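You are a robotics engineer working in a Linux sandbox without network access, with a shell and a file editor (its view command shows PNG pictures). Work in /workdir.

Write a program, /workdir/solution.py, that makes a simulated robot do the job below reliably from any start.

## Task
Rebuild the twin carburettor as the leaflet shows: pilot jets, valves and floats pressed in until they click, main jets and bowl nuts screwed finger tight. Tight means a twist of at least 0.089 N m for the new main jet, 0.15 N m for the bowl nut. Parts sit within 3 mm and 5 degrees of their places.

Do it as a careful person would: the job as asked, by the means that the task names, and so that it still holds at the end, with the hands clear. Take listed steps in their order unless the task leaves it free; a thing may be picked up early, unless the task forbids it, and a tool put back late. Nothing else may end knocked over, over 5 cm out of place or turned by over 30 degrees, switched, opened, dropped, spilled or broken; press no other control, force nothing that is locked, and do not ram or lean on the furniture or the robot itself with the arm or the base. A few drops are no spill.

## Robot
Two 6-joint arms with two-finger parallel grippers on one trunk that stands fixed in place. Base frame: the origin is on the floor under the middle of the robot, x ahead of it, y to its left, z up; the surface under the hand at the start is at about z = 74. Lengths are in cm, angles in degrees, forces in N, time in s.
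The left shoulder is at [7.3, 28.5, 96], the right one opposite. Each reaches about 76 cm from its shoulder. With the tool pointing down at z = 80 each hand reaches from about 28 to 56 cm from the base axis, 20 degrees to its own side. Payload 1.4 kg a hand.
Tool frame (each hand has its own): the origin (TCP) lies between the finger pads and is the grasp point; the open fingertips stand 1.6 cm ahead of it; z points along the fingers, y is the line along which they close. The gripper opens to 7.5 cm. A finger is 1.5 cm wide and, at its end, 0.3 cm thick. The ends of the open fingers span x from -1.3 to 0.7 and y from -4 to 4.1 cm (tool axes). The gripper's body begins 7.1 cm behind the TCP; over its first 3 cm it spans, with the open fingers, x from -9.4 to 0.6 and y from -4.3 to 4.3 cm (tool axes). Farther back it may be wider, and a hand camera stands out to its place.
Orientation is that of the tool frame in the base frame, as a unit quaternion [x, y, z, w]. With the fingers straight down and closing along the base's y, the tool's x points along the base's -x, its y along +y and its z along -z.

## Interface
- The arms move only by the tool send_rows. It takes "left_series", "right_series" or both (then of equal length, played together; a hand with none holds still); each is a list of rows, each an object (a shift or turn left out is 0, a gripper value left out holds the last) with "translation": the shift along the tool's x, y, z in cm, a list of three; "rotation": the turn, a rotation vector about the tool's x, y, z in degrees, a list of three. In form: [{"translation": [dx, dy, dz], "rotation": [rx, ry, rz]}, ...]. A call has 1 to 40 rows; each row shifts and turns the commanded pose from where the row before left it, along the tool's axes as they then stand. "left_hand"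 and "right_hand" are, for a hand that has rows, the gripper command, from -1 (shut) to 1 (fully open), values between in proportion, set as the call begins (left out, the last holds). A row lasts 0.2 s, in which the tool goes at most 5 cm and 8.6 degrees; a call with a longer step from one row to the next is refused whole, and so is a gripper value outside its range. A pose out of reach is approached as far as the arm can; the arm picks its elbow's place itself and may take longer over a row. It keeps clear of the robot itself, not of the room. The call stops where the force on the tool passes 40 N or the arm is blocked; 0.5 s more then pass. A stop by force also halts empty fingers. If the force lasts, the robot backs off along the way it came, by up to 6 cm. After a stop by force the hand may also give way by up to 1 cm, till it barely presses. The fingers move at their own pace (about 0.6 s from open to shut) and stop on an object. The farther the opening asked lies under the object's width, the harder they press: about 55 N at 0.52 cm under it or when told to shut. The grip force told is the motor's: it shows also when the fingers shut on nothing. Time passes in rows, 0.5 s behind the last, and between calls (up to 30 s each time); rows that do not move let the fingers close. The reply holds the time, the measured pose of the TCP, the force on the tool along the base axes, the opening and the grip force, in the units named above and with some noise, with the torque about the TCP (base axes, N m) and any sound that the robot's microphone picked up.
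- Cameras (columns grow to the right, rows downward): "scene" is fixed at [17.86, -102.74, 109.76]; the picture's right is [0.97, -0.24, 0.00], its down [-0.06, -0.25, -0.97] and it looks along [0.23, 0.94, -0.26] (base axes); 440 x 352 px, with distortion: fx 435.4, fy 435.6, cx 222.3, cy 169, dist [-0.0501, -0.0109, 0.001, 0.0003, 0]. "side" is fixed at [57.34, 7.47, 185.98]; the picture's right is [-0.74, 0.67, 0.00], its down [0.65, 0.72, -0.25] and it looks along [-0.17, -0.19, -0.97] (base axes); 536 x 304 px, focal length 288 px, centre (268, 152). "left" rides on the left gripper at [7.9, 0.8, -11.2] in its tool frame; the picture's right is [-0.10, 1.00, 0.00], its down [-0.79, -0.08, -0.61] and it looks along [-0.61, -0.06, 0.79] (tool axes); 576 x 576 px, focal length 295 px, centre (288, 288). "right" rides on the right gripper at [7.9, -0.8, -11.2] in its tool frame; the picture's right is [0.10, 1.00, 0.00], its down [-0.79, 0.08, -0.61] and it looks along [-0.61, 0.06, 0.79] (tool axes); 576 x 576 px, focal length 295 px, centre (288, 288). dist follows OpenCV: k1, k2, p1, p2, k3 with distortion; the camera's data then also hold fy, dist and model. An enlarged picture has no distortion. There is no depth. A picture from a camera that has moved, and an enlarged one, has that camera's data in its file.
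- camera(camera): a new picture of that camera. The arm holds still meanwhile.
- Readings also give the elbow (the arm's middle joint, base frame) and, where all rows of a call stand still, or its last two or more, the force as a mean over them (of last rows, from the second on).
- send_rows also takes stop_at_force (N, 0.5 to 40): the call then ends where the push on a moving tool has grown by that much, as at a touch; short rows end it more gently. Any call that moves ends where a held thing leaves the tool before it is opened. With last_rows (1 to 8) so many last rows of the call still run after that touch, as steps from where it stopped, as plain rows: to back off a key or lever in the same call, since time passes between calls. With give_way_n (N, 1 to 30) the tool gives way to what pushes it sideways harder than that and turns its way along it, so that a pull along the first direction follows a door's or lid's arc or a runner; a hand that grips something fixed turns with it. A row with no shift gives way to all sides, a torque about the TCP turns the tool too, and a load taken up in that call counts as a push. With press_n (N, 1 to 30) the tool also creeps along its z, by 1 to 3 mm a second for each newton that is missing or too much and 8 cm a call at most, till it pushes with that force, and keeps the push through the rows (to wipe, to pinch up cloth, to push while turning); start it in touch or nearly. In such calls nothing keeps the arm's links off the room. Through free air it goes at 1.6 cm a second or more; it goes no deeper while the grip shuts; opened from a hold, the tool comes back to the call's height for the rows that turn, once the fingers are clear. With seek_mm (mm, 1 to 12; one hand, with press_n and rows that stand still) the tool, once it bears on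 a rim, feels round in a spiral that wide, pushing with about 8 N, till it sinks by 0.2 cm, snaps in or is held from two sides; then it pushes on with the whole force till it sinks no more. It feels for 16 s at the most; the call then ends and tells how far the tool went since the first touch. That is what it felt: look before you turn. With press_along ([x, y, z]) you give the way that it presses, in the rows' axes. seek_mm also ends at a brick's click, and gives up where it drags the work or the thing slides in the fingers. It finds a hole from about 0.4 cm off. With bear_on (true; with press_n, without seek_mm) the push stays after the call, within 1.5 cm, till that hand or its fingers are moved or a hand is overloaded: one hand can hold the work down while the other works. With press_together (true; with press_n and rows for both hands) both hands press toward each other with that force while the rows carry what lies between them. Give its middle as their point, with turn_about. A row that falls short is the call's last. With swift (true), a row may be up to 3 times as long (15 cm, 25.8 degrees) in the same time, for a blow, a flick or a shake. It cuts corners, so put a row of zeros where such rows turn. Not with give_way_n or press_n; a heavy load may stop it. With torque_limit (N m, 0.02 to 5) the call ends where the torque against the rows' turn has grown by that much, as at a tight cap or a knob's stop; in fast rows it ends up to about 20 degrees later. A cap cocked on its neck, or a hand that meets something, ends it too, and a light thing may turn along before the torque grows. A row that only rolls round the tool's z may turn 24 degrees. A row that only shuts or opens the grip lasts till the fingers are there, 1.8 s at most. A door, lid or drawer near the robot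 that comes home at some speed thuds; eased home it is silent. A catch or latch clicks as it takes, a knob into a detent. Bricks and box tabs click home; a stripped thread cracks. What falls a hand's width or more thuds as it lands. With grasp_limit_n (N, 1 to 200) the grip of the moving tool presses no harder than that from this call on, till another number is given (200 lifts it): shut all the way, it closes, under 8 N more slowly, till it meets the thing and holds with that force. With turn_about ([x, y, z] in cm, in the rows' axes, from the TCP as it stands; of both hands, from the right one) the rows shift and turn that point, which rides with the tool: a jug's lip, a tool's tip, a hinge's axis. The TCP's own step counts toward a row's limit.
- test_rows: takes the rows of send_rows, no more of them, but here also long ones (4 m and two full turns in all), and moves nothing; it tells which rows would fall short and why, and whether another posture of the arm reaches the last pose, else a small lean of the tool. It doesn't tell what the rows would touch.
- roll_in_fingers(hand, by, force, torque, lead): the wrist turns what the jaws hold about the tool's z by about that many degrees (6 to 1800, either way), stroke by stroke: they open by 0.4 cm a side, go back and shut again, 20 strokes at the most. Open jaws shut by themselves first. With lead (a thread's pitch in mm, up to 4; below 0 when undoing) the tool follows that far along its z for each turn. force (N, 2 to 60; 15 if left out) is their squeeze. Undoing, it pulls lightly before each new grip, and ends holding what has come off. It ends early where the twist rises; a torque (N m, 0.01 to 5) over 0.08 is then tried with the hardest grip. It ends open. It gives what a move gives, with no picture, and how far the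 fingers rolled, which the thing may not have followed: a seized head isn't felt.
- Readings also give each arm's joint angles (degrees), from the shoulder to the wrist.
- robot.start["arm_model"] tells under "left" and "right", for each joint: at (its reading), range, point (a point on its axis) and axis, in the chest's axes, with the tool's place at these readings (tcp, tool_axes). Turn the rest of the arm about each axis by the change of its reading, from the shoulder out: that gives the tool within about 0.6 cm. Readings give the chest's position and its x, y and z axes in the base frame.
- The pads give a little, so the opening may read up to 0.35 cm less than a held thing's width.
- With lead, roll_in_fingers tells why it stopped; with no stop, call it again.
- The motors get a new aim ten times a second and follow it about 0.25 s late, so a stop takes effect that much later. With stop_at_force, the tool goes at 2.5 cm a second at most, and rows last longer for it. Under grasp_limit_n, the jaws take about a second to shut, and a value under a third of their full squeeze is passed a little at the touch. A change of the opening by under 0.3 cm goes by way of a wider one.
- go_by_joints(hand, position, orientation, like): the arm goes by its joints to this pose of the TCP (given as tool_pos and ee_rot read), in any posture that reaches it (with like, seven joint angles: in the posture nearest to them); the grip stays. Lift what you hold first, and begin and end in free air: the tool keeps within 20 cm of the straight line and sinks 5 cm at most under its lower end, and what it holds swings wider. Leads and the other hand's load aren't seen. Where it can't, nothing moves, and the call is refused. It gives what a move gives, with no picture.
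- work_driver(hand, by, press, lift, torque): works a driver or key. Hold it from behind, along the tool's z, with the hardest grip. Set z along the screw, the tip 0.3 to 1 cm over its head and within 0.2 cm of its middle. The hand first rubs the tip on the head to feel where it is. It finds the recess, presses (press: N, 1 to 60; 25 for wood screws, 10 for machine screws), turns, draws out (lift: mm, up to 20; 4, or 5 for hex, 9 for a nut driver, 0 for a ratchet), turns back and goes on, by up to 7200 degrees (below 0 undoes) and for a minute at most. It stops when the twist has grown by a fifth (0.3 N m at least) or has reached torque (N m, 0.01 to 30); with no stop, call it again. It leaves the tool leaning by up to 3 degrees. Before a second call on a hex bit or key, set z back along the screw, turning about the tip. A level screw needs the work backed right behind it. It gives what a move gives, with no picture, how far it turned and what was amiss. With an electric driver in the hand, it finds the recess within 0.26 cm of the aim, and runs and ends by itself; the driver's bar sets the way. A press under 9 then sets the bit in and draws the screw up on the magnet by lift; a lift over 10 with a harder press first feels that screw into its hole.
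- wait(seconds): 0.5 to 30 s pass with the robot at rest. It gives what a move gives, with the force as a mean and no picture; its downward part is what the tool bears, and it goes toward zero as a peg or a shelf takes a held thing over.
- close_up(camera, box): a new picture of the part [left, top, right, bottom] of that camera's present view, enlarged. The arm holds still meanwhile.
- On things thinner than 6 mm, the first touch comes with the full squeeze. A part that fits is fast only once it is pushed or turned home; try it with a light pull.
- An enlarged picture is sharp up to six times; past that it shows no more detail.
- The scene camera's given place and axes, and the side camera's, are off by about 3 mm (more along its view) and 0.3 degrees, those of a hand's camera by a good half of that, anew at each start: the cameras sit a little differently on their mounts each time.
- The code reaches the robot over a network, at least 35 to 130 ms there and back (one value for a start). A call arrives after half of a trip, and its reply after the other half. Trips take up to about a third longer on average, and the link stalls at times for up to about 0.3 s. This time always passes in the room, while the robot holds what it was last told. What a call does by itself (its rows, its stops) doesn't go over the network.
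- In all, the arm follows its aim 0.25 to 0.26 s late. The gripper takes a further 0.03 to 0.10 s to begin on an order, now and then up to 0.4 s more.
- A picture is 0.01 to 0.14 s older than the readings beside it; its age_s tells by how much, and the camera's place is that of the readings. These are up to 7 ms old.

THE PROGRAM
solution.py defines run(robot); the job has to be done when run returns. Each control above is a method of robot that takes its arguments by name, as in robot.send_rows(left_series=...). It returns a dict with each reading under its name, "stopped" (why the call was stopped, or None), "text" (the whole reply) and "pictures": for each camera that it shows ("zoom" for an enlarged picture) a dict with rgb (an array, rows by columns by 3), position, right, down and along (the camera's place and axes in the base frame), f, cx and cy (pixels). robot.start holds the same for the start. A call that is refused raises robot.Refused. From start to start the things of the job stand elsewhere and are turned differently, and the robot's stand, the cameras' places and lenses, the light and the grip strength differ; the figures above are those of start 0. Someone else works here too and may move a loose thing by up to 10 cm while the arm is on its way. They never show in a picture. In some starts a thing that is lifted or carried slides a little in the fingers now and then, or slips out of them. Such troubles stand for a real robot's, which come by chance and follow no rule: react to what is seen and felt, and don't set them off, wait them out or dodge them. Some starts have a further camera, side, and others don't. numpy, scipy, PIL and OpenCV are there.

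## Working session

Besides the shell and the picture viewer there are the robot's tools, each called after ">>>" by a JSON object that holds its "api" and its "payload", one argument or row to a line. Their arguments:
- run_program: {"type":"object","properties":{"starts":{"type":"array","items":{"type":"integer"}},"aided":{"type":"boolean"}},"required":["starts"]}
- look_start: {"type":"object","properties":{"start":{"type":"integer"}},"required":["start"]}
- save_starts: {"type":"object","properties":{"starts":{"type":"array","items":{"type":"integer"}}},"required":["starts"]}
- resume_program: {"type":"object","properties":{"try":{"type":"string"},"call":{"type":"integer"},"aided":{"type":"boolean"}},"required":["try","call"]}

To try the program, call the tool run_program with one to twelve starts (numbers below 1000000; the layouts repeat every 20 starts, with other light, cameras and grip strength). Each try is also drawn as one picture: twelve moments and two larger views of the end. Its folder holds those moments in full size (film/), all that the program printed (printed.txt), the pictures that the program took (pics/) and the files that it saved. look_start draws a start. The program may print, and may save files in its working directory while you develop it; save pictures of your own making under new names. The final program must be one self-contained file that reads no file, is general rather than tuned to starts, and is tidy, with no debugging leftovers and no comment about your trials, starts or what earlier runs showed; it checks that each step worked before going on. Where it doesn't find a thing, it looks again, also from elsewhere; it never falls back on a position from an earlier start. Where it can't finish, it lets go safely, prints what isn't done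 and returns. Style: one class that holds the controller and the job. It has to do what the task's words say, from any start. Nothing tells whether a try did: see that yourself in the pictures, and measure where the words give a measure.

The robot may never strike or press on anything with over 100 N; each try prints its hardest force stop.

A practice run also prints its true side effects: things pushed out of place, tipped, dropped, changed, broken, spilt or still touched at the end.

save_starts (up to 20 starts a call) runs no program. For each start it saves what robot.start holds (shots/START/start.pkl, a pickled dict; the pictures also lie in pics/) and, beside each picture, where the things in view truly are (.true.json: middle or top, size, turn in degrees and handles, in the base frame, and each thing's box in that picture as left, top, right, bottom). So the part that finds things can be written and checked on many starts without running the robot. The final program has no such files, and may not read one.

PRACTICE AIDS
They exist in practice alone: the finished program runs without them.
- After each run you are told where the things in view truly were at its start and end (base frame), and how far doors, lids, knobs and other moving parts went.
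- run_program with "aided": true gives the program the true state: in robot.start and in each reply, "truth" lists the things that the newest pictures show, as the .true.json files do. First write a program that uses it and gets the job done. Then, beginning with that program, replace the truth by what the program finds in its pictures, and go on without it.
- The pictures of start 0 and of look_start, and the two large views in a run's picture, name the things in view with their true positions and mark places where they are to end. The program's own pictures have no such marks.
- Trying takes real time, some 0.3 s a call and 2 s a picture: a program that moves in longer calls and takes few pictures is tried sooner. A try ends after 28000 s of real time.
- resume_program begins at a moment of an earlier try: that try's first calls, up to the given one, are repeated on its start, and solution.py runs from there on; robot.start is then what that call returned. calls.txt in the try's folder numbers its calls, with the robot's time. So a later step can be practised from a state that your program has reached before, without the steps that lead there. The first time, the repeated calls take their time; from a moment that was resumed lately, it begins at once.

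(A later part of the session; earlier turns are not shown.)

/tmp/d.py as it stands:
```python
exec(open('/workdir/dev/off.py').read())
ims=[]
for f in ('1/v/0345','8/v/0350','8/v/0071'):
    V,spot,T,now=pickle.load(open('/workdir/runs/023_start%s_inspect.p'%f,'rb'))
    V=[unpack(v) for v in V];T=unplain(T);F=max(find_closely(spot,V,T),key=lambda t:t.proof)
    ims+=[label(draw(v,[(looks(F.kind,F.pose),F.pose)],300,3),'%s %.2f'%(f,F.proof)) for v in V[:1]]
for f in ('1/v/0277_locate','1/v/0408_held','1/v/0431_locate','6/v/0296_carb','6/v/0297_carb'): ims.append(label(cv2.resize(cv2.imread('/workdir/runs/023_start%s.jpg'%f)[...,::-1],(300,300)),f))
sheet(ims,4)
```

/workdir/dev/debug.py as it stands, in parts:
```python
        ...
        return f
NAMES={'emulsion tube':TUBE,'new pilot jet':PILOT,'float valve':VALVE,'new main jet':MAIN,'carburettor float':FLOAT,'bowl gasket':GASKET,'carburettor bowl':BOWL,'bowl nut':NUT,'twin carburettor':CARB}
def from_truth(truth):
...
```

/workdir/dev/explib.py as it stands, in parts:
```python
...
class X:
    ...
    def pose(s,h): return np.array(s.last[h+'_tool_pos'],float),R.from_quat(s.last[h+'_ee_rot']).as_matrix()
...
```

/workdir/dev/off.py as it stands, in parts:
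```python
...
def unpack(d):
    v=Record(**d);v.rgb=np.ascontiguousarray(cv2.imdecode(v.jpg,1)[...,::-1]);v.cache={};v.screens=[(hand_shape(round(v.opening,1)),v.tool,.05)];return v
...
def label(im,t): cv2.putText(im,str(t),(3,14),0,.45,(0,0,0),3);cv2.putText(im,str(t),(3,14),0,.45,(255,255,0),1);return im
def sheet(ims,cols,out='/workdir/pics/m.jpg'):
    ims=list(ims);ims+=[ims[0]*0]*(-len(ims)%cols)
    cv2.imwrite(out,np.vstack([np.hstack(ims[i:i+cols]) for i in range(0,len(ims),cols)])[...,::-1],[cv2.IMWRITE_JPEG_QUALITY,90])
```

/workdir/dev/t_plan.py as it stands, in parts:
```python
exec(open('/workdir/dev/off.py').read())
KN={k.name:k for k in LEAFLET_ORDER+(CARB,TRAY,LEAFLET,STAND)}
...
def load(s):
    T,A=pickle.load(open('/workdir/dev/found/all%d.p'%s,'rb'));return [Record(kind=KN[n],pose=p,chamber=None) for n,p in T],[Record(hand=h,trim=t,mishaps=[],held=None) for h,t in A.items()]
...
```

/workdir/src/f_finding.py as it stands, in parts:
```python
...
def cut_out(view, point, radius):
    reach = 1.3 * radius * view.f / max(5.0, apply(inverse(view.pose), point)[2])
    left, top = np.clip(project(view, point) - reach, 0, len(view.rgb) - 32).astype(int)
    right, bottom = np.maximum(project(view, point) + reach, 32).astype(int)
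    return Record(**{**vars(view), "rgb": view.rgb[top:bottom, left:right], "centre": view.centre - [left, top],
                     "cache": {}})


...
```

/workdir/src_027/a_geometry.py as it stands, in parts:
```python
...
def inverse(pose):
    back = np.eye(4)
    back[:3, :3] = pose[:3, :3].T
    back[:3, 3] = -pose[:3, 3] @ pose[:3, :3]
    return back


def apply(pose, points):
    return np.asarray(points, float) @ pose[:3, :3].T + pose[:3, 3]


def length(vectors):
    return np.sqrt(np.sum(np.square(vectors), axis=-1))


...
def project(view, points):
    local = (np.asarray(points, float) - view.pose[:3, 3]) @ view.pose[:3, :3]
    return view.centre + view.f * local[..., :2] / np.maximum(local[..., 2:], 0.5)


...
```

```bash
cd /workdir && cat src/f_finding.py
```

```text
from e_calibration import *


# ---------------------------------------------------------------- finding things

MAP_CORNER, MAP_SIZE, MAP_CELL = np.array([15.0, -72.0]), (200, 480), 0.3
MAP_GRID = MAP_CORNER + MAP_CELL * np.dstack(np.meshgrid(*map(range, MAP_SIZE)))
WITHIN_REACH = np.minimum(*(length(MAP_GRID - base[:2]) for base in ARM_BASE.values())) < 65


def middle_of(thing):
    return apply(thing.pose, thing.kind.middle)


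def surroundings(things, point, radius, berth=0.0):
    """The solids and surface points of the things within radius of the point, as one shape in the base frame.

    Loose parts, which are easily knocked over, are grown by berth.
    """
    def placed(thing):
        kind, grown = thing.kind, berth * (thing.kind.seat is not None and thing.chamber is None)
        return ((kind.shape.planes - [0, 0, 0, grown]) @ inverse(thing.pose), apply(thing.pose, kind.shape.middles),
                kind.shape.radii + grown, apply(thing.pose, kind.cloud + grown * unit(kind.cloud - kind.middle)))

    planes, middles, radii, cloud = map(np.concatenate, zip(*map(placed, things)))
    near = length(middles - point) < radius + radii
    return Record(planes=planes[near].astype(np.float32), middles=middles[near], radii=radii[near],
                  cloud=cloud[length(cloud - point) < radius])


def screens_near(things, point):
    return [(surroundings(things, point, 14), np.eye(4), -0.03)]


def prepare(view):
    """Adds a view's layers: the pixels still open to explain, the map cells in range and where fine detail is thick."""
    view.open = np.pad(np.uint8(~covered(view, *view.screens[0][:2], 0.25))[4:-4, 4:-4], 4)
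    rays = np.dstack([MAP_GRID, np.full(MAP_SIZE[::-1], BENCH + 5)]) - view.pose[:3, 3]
    view.near = np.uint8((rays @ view.pose[:3, 2] > 5) & (length(rays) < 58))
    fine = length(smoothed(view, 0) - cv2.GaussianBlur(smoothed(view, 0), (0, 0), 2)) ** 3
    view.detail, view.coarse = np.uint8(255 * fine / (fine + 0.05 ** 3)), smoothed(view, 1)
    view.cache.clear()


def explain(views, thing):
    """Takes a thing that has been found out of the views' open pixels; of a board, only its edges."""
    for view in views:
        if thing.kind is not TRAY:
            view.open[covered(view, thing.kind.shape, thing.pose, 0.1)] = 0
        seen = outline(thing.kind.shape, thing.pose, view, most=2000)
        for pixel, along in zip(seen.pixels, seen.normals[:, ::-1] * [3, -3]):
            cv2.line(view.open, np.int32(pixel - along + 0.5), np.int32(pixel + along + 0.5), 0, 7)


def on_map(view, image, height):
    scale = len(image) / len(view.rgb)
    lens = Record(pose=view.pose, f=view.f * scale, centre=view.centre * scale)
    return from_above(lens, image, BENCH + height, MAP_CORNER, MAP_SIZE, MAP_CELL)


def mean_map(views, height, maps):
    """The mean of the views' maps, each counted where its pixels are open."""
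    total, count = 0, 0.5
    for view, one in zip(views, maps):
        seen = np.float32(on_map(view, view.open, height) * view.near)
        total, count = total + seen * one, count + seen
    return total / count


def peaks(scores, apart, count):
    """Rows and columns of a map's highest peaks that lie at least apart (cm) from a higher one."""
    side = 2 * round(apart / MAP_CELL) + 1
    cells = np.argwhere((scores >= cv2.dilate(scores, np.ones((side, side)))) & (scores > 0))
    return [tuple(cell) for cell in cells[np.argsort(-scores[tuple(cells.T)])[:count]]]


def level_search(kind, views, floors, area, count):
    """The poses, standing on one of the floors, at which the thing's level edges best suit the views."""
    shape = kind.shape
    level = shape.sharp & (abs(shape.tangents[:, 2]) < 0.05) & (shape.faces[..., 2].max(1) > 0.4)
    level &= (shape.points[:, 2] < 13) & ~hidden(shape, np.eye(4), 200 * UP, shape.points)
    points, tangents, heights = shape.points[level], shape.tangents[level], np.round(shape.points[level, 2] / 0.4)
    common = [height for height in np.unique(heights) if np.mean(heights == height) > 0.1]
    yaws = np.arange(0, kind.period, math.degrees(1.5 * MAP_CELL / length(points[:, :2]).max()))
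    best, poses = np.zeros(MAP_SIZE[::-1], np.float32), np.zeros((*MAP_SIZE[::-1], 2))
    for floor in floors:
        spectra = [fft2(mean_map(views, z, (edge_directions(on_map(view, view.coarse, z)) for view in views)))
                   for z in (floor + points[heights == height, 2].mean() for height in common)]
        for yaw in yaws:
            columns, rows = np.round(apply(turn("z", yaw), points)[:, :2] / MAP_CELL).astype(int).T
            wanted, product = -(apply(turn("z", yaw), tangents)[:, :2] @ [1, 1j]) ** 2, 0
            for height, spectrum in zip(common, spectra):
                pattern, own = np.zeros_like(spectrum), heights == height
                pattern[rows[own], columns[own]] = wanted[own]
                product += spectrum * fft2(pattern).conj()
            scores = ifft2(product).real
            poses[scores > best] = floor, yaw
            best = np.maximum(best, scores)
    return [shift(*MAP_GRID[cell], BENCH + poses[cell][0]) @ turn("z", poses[cell][1])
            for cell in peaks(best * area, 1.2, count)]


def cut_out(view, point, radius):
    reach = 1.3 * radius * view.f / max(5.0, apply(inverse(view.pose), point)[2])
    left, top = np.clip(project(view, point) - reach, 0, len(view.rgb) - 32).astype(int)
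    right, bottom = np.maximum(project(view, point) + reach, 32).astype(int)
    return Record(**{**vars(view), "rgb": view.rgb[top:bottom, left:right], "centre": view.centre - [left, top],
                     "cache": {}})


def views_of(views, kind, pose, screens, count):
    """Cut-outs of the views that show most of the thing's outline from near by."""
    def worth(view):
        return outline(kind.shape, pose, view, [*screens, *view.screens], 60).length / length((view.pose - pose)[:3, 3])

    worths = np.array([worth(view) for view in views])
    return [cut_out(views[i], apply(pose, kind.middle), kind.size / 2 + 2.5)
            for i in np.argsort(-worths)[:count] if worths[i] > 0.25 * worths.max()]


def sighting(kind, pose, views, screens, lean, reach):
    """The thing, fitted to the views from this pose; its proof is the share on edges, less where little shows."""
    found = fit(looks(kind, pose), pose, views, [0.6, 0.6, 0.3, lean, lean, 6 if kind.period else 0],
                np.geomspace(reach, 0.08, 5), screens, slack=0.06)
    enough = 0.01 if kind.seat is None else kind.size * (2.5 if lies(kind, pose) else 4)
    return Record(kind=kind, pose=squared(kind, found.pose), chamber=None, done=False,
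                  proof=found.share * len(views) / (len(views) + 0.3) * min(1.0, found.length / enough))


def find_large(kind, views, things):
    """Sightings of a thing that has long level edges."""
    loose, found = kind.seat is not None, []
    area = MAP_GRID[..., 0] > max(thing.pose[0, 3] for thing in things) if kind is LEAFLET else WITHIN_REACH
    for pose in level_search(kind, views, (0, 0.8, 1.8) if loose else (0,), area, 6 if loose else 3):
        screens = screens_near(things, pose[:3, 3])
        shown = views_of(views, kind, pose, screens, 5)
        found += [sighting(kind, pose @ turn("z", yaw), shown, screens, 8 if loose else 0.3, reach)
                  for yaw in range(0, kind.period, 180) for reach in (0.4, 0.9)]
    return found


def small_spots(views, count):
    """Points where all views show sharp detail that nothing found accounts for, with how far they stand out."""
    heights = (0.6, 1.4, 2.2, 3.0, 3.9)
    details = [np.log1p(cv2.GaussianBlur(cv2.pyrDown(np.float32(view.detail * view.open)), (0, 0), 3) / 5)
               for view in views]
    maps = np.array([mean_map(views, z, (on_map(view, detail, z) for view, detail in zip(views, details)))
                     for z in heights])
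    scores = (maps.max(0) - 0.5 * cv2.GaussianBlur(maps.mean(0), (0, 0), 2 / MAP_CELL)) * WITHIN_REACH
    return [(np.r_[MAP_GRID[cell], BENCH + heights[maps[:, cell[0], cell[1]].argmax()]], scores[cell])
            for cell in peaks(scores, 0.9, count)]


def floor_at(things, point):
    """The height of the bench, a board, its rack or the carburettor's base plate under the point."""
    return BENCH + max([0.0] + [height for thing in things for height in thing.kind.floors
                                if clearance(thing.kind.shape, thing.pose, [[*point[:2], BENCH + height - 0.4]]) < 0])


def resting_poses(kind, spot, things, standing):
    """The ways in which a small part may stand at the spot, or else lie or stand on its head there."""
    facets = [turn("z", yaw) for yaw in range(0, kind.period or 1, 20)]
    floors = {floor_at(things, point) for point in spot + circle(0.7, 0, 4)}
    if not standing:
        facets = [shift(0, 0, kind.height) @ turn("y", 180) @ facet for facet in facets]
        facets += [turn("z", yaw) @ on_its_side(kind) @ turn("z", 30) for yaw in range(0, 360, 10)]
    elif any(thing.kind is TRAY and length(apply(thing.pose, kind.hole)[:2] - spot[:2]) < 1 for thing in things if kind.hole):
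        floors = {BENCH + RACK - kind.entry}
    poses = [shift(*spot[:2], floor) @ facet for floor in floors for facet in facets]
    return [pose for pose in poses if -1.1 < spot[2] - apply(pose, kind.middle)[2] < 0.9 + abs(pose[2, 2]) * kind.middle[2]]


def vote(kind, pose, views, screens):
    """The pose, moved on the level to where it suits all the views best, after its score."""
    moves = np.mgrid[-1.3:1.35:0.07, -1.3:1.35:0.07, :1].reshape(3, -1).T
    middle, total = apply(pose, kind.middle), np.zeros(len(moves))
    for view in views:
        if seen := agreement(looks(kind, pose), pose, view, 1.9, 0.08, screens):
            steps = (project(view, middle + moves) - project(view, middle)) / seen.scale + seen.steps
            total += cv2.remap(seen.scores.copy(), steps[None].astype(np.float32), None, cv2.INTER_LINEAR)[0]
    return total.max() / len(views), shift(*moves[total.argmax()]) @ pose


def find_small(spot, views, things, standing):
    """Sightings at the spot of the small parts that are still missing."""
    screens, found = screens_near(things, spot), []
    shown = views_of(views, VALVE, shift(*spot - VALVE.middle), screens, 4)
    for kind in (kind for kind in missing(things) if kind.lying and shown):
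        votes = [vote(kind, pose, shown, screens) for pose in resting_poses(kind, spot, things, standing)]
        found += [sighting(kind, pose, shown, screens, 10 if lies(kind, pose) else 0.5, 0.25)
                  for score, pose in sorted(votes, key=lambda item: -item[0])[:1 if standing else 4] if score > 0.15]
    return found


def find_again(part, view, radius, screens):
    """The fit of a resting part to an enlarged view, within radius of where it is thought to be."""
    kind, middle = part.kind, shift(*middle_of(part))
    if lies(kind, part.pose):
        flat = middle @ turn("z", heading(part.pose[:3, 2])) @ turn("y", kind.lying[1]) @ shift(*-kind.middle)
        poses = [spun(pose, middle, yaw) for pose in (flat, part.pose) for yaw in (0, -4, 4, -8, 8)]
        spread = [0.08, 0.3, 0.3, 3, 2, 15]
    else:
        lean = 0.5 if kind.lying and abs(part.pose[2, 2]) > 0.995 else 5
        poses, spread = [aimed(part.pose, UP * part.pose[2, 2]) if lean < 1 else part.pose], [0.3, 0.3, 0.15, lean, lean, 6]
    poses = [pose @ turn("z", yaw) for pose in poses for yaw in ((0, -15, 15, 30) if kind.period == 60 else (0,))]
    return match(looks(kind, part.pose), poses, view, radius, spread[:5] + [spread[5] if kind.period else 0], screens)


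def in_sight(kind, pose, view, screens):
    """Whether enough of a thing with this pose would show in the view to tell if it is there."""
    return view is not None and outline(kind.shape, pose, view, [*screens, *view.screens], 60).length > 2 * kind.size


def proved(kind, found):
    """Whether a fit has enough of the thing's outline on edges."""
    return found.share * min(1.0, found.length / (2 * kind.size)) > 0.4


def colours(view, points):
    return cv2.remap(view.rgb, project(view, points)[None].astype(np.float32), None, cv2.INTER_LINEAR)[0].astype(float)


def shows_ring(view, pose):
    """Whether the black sealing ring of a valve with this pose is to be seen."""
    def brightness(radius, z):
        points = apply(pose, circle(radius, z))
        return colours(view, points[np.argsort(length(points - view.pose[:3, 3]))[:11]]).mean(1)

    ring = min((brightness(0.415, z) for z in (0.38, 0.46, 0.54)), key=np.sum)
    return np.mean(ring < 0.65 * np.minimum(brightness(0.4, 0.2), brightness(0.5, 1.2))) > 0.6


def shows_green(view, pose):
    """Whether the colour of a gasket with this pose is to be seen; its edges are those of the bare rim."""
    red, green, _ = colours(view, apply(pose, rounded(2.95, 3.85, 0.72, 0.2))).T
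    return np.mean(green > 1.2 * red) > 0.25


def find_closely(spot, views, things):
    """Sightings at the spot in enlarged views; each view is matched by itself, as their aims differ a little."""
    found = [one for view in views for standing in (True, False) for one in find_small(spot, [view], things, standing)]
    found = [one for one in sorted(found, key=lambda one: -one.proof)[:6] if one.proof > 0.25]
    found += [Record(**{**vars(one), "pose": spun(one.pose, shift(*middle_of(one)), 180)})
              for one in found if lies(one.kind, one.pose)]
    for one in found:
        fits = [find_again(one, view, 0.9, screens_near(things, spot)) for view in views]
        apart = length(apply(fits[0].pose, one.kind.middle) - apply(fits[-1].pose, one.kind.middle))
        one.proof = (sum(f.share * f.length for f in fits) / max(sum(f.length for f in fits), 4 * one.kind.size)
                     - 0.2 * np.clip(apart - 0.4, 0, 0.5))
        one.pose = squared(one.kind, max(fits, key=lambda f: f.share * f.length).pose)
        if one.kind is VALVE:
            one.proof += 0.1 if any(shows_ring(view, f.pose) for view, f in zip(views, fits)) else -0.06
    return found


def missing(things):
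    counts = [(CARB, 1), (TRAY, 2), (LEAFLET, 1), *((kind, 2) for kind in reversed(LEAFLET_ORDER))]
    return [kind for kind, count in counts if sum(thing.kind is kind for thing in things) < count]


def vacant(things, point, margin):
    return clearance(surroundings(things, point, 1), np.eye(4), [point]) > margin


def admit(sightings, views, things, least):
    """Adds to the things the best of the sightings that are proved, still missing and not inside something else."""
    for new in sorted(sightings, key=lambda thing: -thing.proof):
        kind = new.kind
        double = any(thing.kind is kind and length(middle_of(thing) - middle_of(new)) < kind.size / 4
                     for thing in things)
        inside = kind.lying and not vacant(things, apply(new.pose, kind.holds[0][0]), 0.1)
        if new.proof > least and not double and not inside and any(one is kind for one in missing(things)):
            things.append(new)
            explain(views, new)


def find_things(views, things):
    """Adds what the views show to the things; gives the spots that deserve a closer look, the likeliest first."""
    for thing in things:
        explain(views, thing)
    for kind in missing(things):
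        if not kind.lying:
            admit(find_large(kind, views, things), views, things, 0.55 if kind is GASKET else 0.42)
    spots, doubts = small_spots(views, 60), []
    admit([found for spot, _ in spots for found in find_small(spot, views, things, True)], views, things, 0.5)
    for spot, score in spots:
        if vacant(things, spot, 0.3):
            found = find_small(spot, views, things, True) + find_small(spot, views, things, False)
            remote = max(0, min(length(middle_of(thing) - spot) for thing in things if thing.kind is not LEAFLET) - 15)
            doubts += [(score + 2.5 * max(thing.proof for thing in found) - remote / 20, spot)] if found else []
    return [spot for _, spot in sorted(doubts, key=lambda item: -item[0])]
```

```bash
cd /workdir && grep -h -o "send_rows [a-zA-Z][a-z ]*" runs/0[23]*/log.txt | sort | uniq -c; grep -n -i "left the\|leaves\|slipp" runs/0[123]*/log.txt | cut -c1-200
```

```text
   1389 send_rows None 
     82 send_rows stopped in row 
runs/018_start1/log.txt:131:   # 225 send_rows stopped in row 1 (left hand): the held thing left the tool; the commanded pose is now the measured one ['stopped in row 1 (left hand): the held thing lef
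runs/023_start19/log.txt:296:   # 688 send_rows stopped in row 3 (right hand): the held thing left the tool; the commanded pose is now the measured one []
runs/023_start19/log.txt:297:688 t1161 SETBACK stopped in row 3 (right hand): the held thing left the tool; the commanded pose is now the measured one
runs/023_start5/log.txt:466:   # 962 send_rows stopped in row 9 (right hand): the held thing left the tool; the commanded pose is now the measured one ['heard: thud']
runs/023_start5/log.txt:467:962 t1368 SETBACK stopped in row 9 (right hand): the held thing left the tool; the commanded pose is now the measured one
runs/026_start15/log.txt:419:   # 640 send_rows stopped in row 5 (left hand): the held thing left the tool; the commanded pose is now the measured one ['heard: thud']
runs/026_start15/log.txt:420:640 t1048 SETBACK stopped in row 5 (left hand): the held thing left the tool; the commanded pose is now the measured one
runs/026_start6/log.txt:565:   # 897 send_rows stopped in row 3 (right hand): the held thing left the tool; the commanded pose is now the measured one []
runs/026_start6/log.txt:566:897 t1371 SETBACK stopped in row 3 (right hand): the held thing left the tool; the commanded pose is now the measured one
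runs/027_start24/log.txt:560:   # 833 send_rows stopped in row 11 (right hand): the held thing left the tool; the commanded pose is now the measured one ['heard: thud']
runs/027_start24/log.txt:561:833 t1387 SETBACK stopped in row 11 (right hand): the held thing left the tool; the commanded pose is now the measured one
runs/033_start18/log.txt:66:   # 229 send_rows stopped in row 8 (right hand): the held thing left the tool; the commanded pose is now the measured one []
runs/033_start18/log.txt:67:229 t411 SETBACK stopped in row 8 (right hand): the held thing left the tool; the commanded pose is now the measured one
```

```bash
cd /workdir && for a in "023 19 688" "023 5 962" "026 15 640" "026 6 897" "027 24 833" "033 18 229"; do set -- $a; echo "== $a"; awk -v b=$3 '{n=($1=="#")?$2:$1; if(n+0<=b) print}' runs/$1_start$2/log.txt | grep -E "=====|PLAN" | tail -2 | cut -c1-150;  awk -v b=$3 '{n=($1=="#")?$2:$1; if(n+0>b) print}' runs/$1_start$2/log.txt | grep -E "=====|PLAN|FOUND|SETBACK|DONE" | head -5 | cut -c1-150; done; cat src/a_geometry.py | sed -n 1,200p | grep -E "^def |^[A-Z_]+ =|\"\"\""
```

```text
== 023 19 688
547 t947 ===== main jet 1 0
547 t947 PLAN [41.4 21.7 77.6] up 1.00 [l 30/0.10>30/0.03 c10 @[50.4 -0.6 86.7]]
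690 t1164 ===== main jet 1 1
744 t1262 FOUND ['bowl nut'] [[47.1, -50.1, 76.2], [39.3, 21.3, 77.0], [47.4, -53.1, 74.6], [44.1, 1.5, 74.6], [39.9, -3.9, 74.6], [65.1, 40.5, 74.6],
773 t1323 DONE main jet 1 cpu 169 [([51.1, -1.1, 87.4], 0), ([44.3, -9.7, 87.4], 0)]
773 t1323 ===== float 0 0
773 t1323 PLAN [ 42.  -47.6  75.2] up 1.00 [r 10/0.99>10/0.23 c4 @[43.6 -9.3 83.9]]
== 023 5 962
950 t1352 ===== bowl nut 1 0
950 t1352 PLAN [ 30.8 -19.3  75.9] up 1.00 [r 10/1.50>10/0.26 c4 @[ 49.3 -14.8  85.7]]
964 t1372 ===== bowl nut 1 1
1018 t1464 FOUND ['bowl nut'] [[53.1, -0.6, 76.2], [55.2, -18.9, 76.2], [53.1, 2.1, 75.4], [69.6, -38.1, 75.4], [70.5, -28.2, 77.0], [59.7, 36.3, 74.6
1074 t1618 SETBACK no bowl nut is to be seen
1076 t1622 ===== bowl nut 1 2
1129 t1714 FOUND ['bowl nut'] [[53.4, -0.3, 75.4], [59.7, 36.3, 74.6], [53.7, -1.8, 75.4], [57.0, 35.4, 74.6], [67.2, 22.8, 74.6], [61.2, -16.2, 77.9]
== 026 15 640
626 t1026 ===== gasket 0 0
626 t1026 PLAN [48.5 12.6 75.9] up 1.00 [l 20/0.68>20/0.10 c7 @[44.9 -1.3 84.9]]
642 t1052 ===== gasket 0 1
697 t1148 FOUND ['bowl nut'] [[51.3, -14.7, 76.2], [29.1, -43.8, 75.4], [70.5, -36.6, 74.6], [51.0, 1.2, 75.4], [57.6, 38.4, 74.6], [31.2, 11.7, 77.0]
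727 t1233 PLAN [49.3 12.7 75.9] up 1.00 [l 20/0.66>20/0.10 c7 @[45.  -1.3 84.8]]
759 t1265 DONE gasket 0 cpu 152 [([44.7, 0.0, 84.9], 0), ([49.5, -36.6, 75.9], 0)]
759 t1265 ===== gasket 1 0
== 026 6 897
883 t1354 ===== bowl nut 0 0
883 t1354 PLAN [42.1 -0.2 75.8] up 1.00 [r 30/1.50>30/0.16 c6 @[55.9 -5.8 85.4]]
== 027 24 833
819 t1365 ===== gasket 1 0
819 t1365 PLAN [ 37.2 -36.5  75.8] up 1.00 [r 10/0.75>10/-0.03 c8 @[35.7 -9.2 84.8]]
835 t1391 ===== gasket 1 1
889 t1481 FOUND ['gasket'] []
901 t1511 SETBACK the gasket is not seen in its place
901 t1511 ===== gasket 1 2
954 t1602 FOUND ['gasket'] []
== 033 18 229
284 t512 FOUND ['bowl nut', 'gasket'] [[43.5, -33.9, 76.2], [41.7, -34.5, 77.0], [39.0, -24.3, 74.6], [47.1, -0.9, 76.2], [47.4, -3.9, 75.4], [59.1, 1
343 t654 FOUND ['bowl nut', 'gasket'] [[42.9, -34.2, 76.2], [41.7, -34.5, 77.0], [39.0, -24.3, 74.6], [47.4, 0.3, 74.6], [47.4, -0.9, 75.4], [52.2, 36
343 t654 SETBACK a board was in the way of the gasket
402 t794 FOUND ['bowl nut', 'gasket', 'pilot jet'] [[27.6, 15.6, 75.4], [43.5, -33.9, 76.2], [41.7, -34.5, 77.0], [39.0, -24.3, 74.6], [49.5, 35.4, 74
402 t794 SETBACK a board was in the way of the gasket
"""Rebuilds the twin carburettor in the leaflet's order.
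"""
HANDS = ("left", "right")
BENCH = 74.0
UP = np.array([0.0, 0.0, 1.0])
def shift(x=0.0, y=0.0, z=0.0):
def turn(axis, degrees):
def inverse(pose):
def apply(pose, points):
def length(vectors):
def unit(vectors):
def wrap(degrees, period=360.0):
def heading(vector):
def angle(a, b):
def nudged(pose, step):
    """The pose shifted by step[:3] and turned by the rotation vector step[3:], in its own axes."""
def offset(origin, pose):
    """The step with which nudged() leads from origin to pose."""
def alike(one, other, distance, degrees):
def blend(start, end, count):
def raised(pose, height):
def spun(pose, about, degrees):
    """The pose turned about the vertical through the origin of about."""
def aimed(pose, axis):
    """The pose turned the shortest way so that its z lies along axis."""
ARM_BASE = {"left": np.array([6.0, 30.0, 96.0]), "right": np.array([6.0, -30.0, 96.0])}
LINKS = [((0, 0, 0), "z"), ((2, 0, 0), "y"), ((0, 0, 26.4), "y"), ((24.5, 0, 6), "y"), ((7.4, 0, 0), "z"),
FLANGE = shift(16.635, 0, -4.4) @ turn("y", 90)
JOINT_RANGE = np.radians([[-148, 148], [-88, 118], [-72, 85], [-88, 88], [-88, 88], [-118, 118]])
JOINT_PLAY = np.array([-0.105, 0.02, 0, 0.15, 0.15, 0])
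JOINT_STIFFNESS = np.array([80, 80, 80, 10, 10, 10])
JOINT_SAG = np.array([0, 0.04, 0.11, 0, 0.3, 0])
JOINT_DRAG = np.array([0.12, 0.06, 0.25, 0.16, 0.17, 0.16])
def joint_frames(hand, joints):
def forward(hand, joints):
def backward(hand, tool):
    """Joint angles for a tool pose; beyond reach the elbow's angle lies outside its range."""
def joint_margin(joints):
def load_torques(hand, joints, point, force):
    """The joint torques (N m) with which the hand exerts this force (N) at the point."""
def weight_torques(joints):
    """Torques (N m) of the arm's own weight about the shoulder, the elbow and the first two wrist joints."""
def joint_errors(trim, joints, swing):
    """True minus read joint angles: each joint's offset and sag, and its play taken up by weight or the last swing."""
def dragged(lag, joints, move):
    """How far friction keeps the joints behind their command, once they have been urged on by move."""
def stand_error(hand, trim):
def true_tool(hand, trim, joints, swing):
def read_joints(hand, trim, tool, swing=0.0):
    """The joint readings at which the tool truly has this pose."""
def pointing(yaw, pitch):
    """Fingers down with the camera behind them, then raised forward by pitch and turned by yaw."""
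```

```bash
cd /workdir && cp -r src src_033
cat dev/ed.py; cat dev/t_plan.py; cat > /tmp/v1.py <<'E'
exec(open('/workdir/dev/off.py').read())
ims=[]
for f in sorted(glob.glob('/workdir/runs/033_start*/v/*_survey.p')):
    n=int(os.path.basename(f)[:4])
    if not 250<n<330: continue
    V,T,truth,drops=pickle.load(open(f,'rb'));V=[unpack(v) for v in V]
    for t in truth:
        if t['name']!='bowl gasket': continue
        c=np.array(t['centre'])
        def w(v):
            p=project(v,c);d=apply(inverse(v.pose),c)[2]
            return 1e3 if d<5 or abs(p-len(v.rgb)/2).max()>len(v.rgb)*.36 else length(v.pose[:3,3]-c)
        v=min(V,key=w);u=cut_out(v,c,7)
        ims.append(label(np.ascontiguousarray(cv2.resize(u.rgb,(300,300))[::-1,::-1]),f.split('/')[3][9:]+' %s %s'%(t['centre'],t['tilt'])))
sheet(ims,4)
E
rm -f pics/m.jpg; python /tmp/v1.py
```

```text
def sub(p,*pairs):
    p='/workdir/'+p;s=open(p).read()
    for a,b in pairs:
        assert a in s,(p,a);s=s.replace(a,b)
    open(p,'w').write(s)
def between(p,a,b,new):
    p='/workdir/'+p;s=open(p).read();i=s.index(a);j=s.index(b,i) if b else len(s);open(p,'w').write(s[:i]+new+s[j:])
exec(open('/workdir/dev/off.py').read())
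KN={k.name:k for k in LEAFLET_ORDER+(CARB,TRAY,LEAFLET,STAND)}
lean=lambda t:math.degrees(math.atan2(-t[2,0],-t[2,2]))
def load(s):
    T,A=pickle.load(open('/workdir/dev/found/all%d.p'%s,'rb'));return [Record(kind=KN[n],pose=p,chamber=None) for n,p in T],[Record(hand=h,trim=t,mishaps=[],held=None) for h,t in A.items()]
def dry(things,arms,tag):
    carb=things[1];o='%s:'%tag;t0=time.time()
    for kind in LEAFLET_ORDER:
        seats=[carb.pose@c@kind.seat for c in CHAMBERS];P=[t for t in things if t.kind is kind]
        C=[[best_chain(arms,[t for t in things if t is not p],p,st,0) for st in seats] for p in P]
        if C[0][0].cost+C[1][1].cost>C[1][0].cost+C[0][1].cost: P=P[::-1]
        o+=' '+kind.name.split()[-1 if kind is not PILOT and kind is not MAIN else 0][0].upper()
        for ch in(0,1):
            c=best_chain(arms,[t for t in things if t is not P[ch]],P[ch],seats[ch],3);o+='%.0f'%c.cost
            if len(c.carries)>1 or c.cost>24 or lies(kind,P[ch].pose): o+='['+' '.join('%s%.0f/%.2f>%.0f/%.2f@%.1f'%(k.hand[0],lean(k.take.tool),k.take.room,lean(k.leave.tool),k.leave.room,k.end.pose[2,3]-74) for k in c.carries)+']'
            o+=','*(1-ch);P[ch].pose=seats[ch];P[ch].chamber=ch
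    print(o,'%.0fs'%(time.time()-t0),flush=True)
if __name__=='__main__':
    for s in map(int,sys.argv[1:]): dry(*load(s),s)
```

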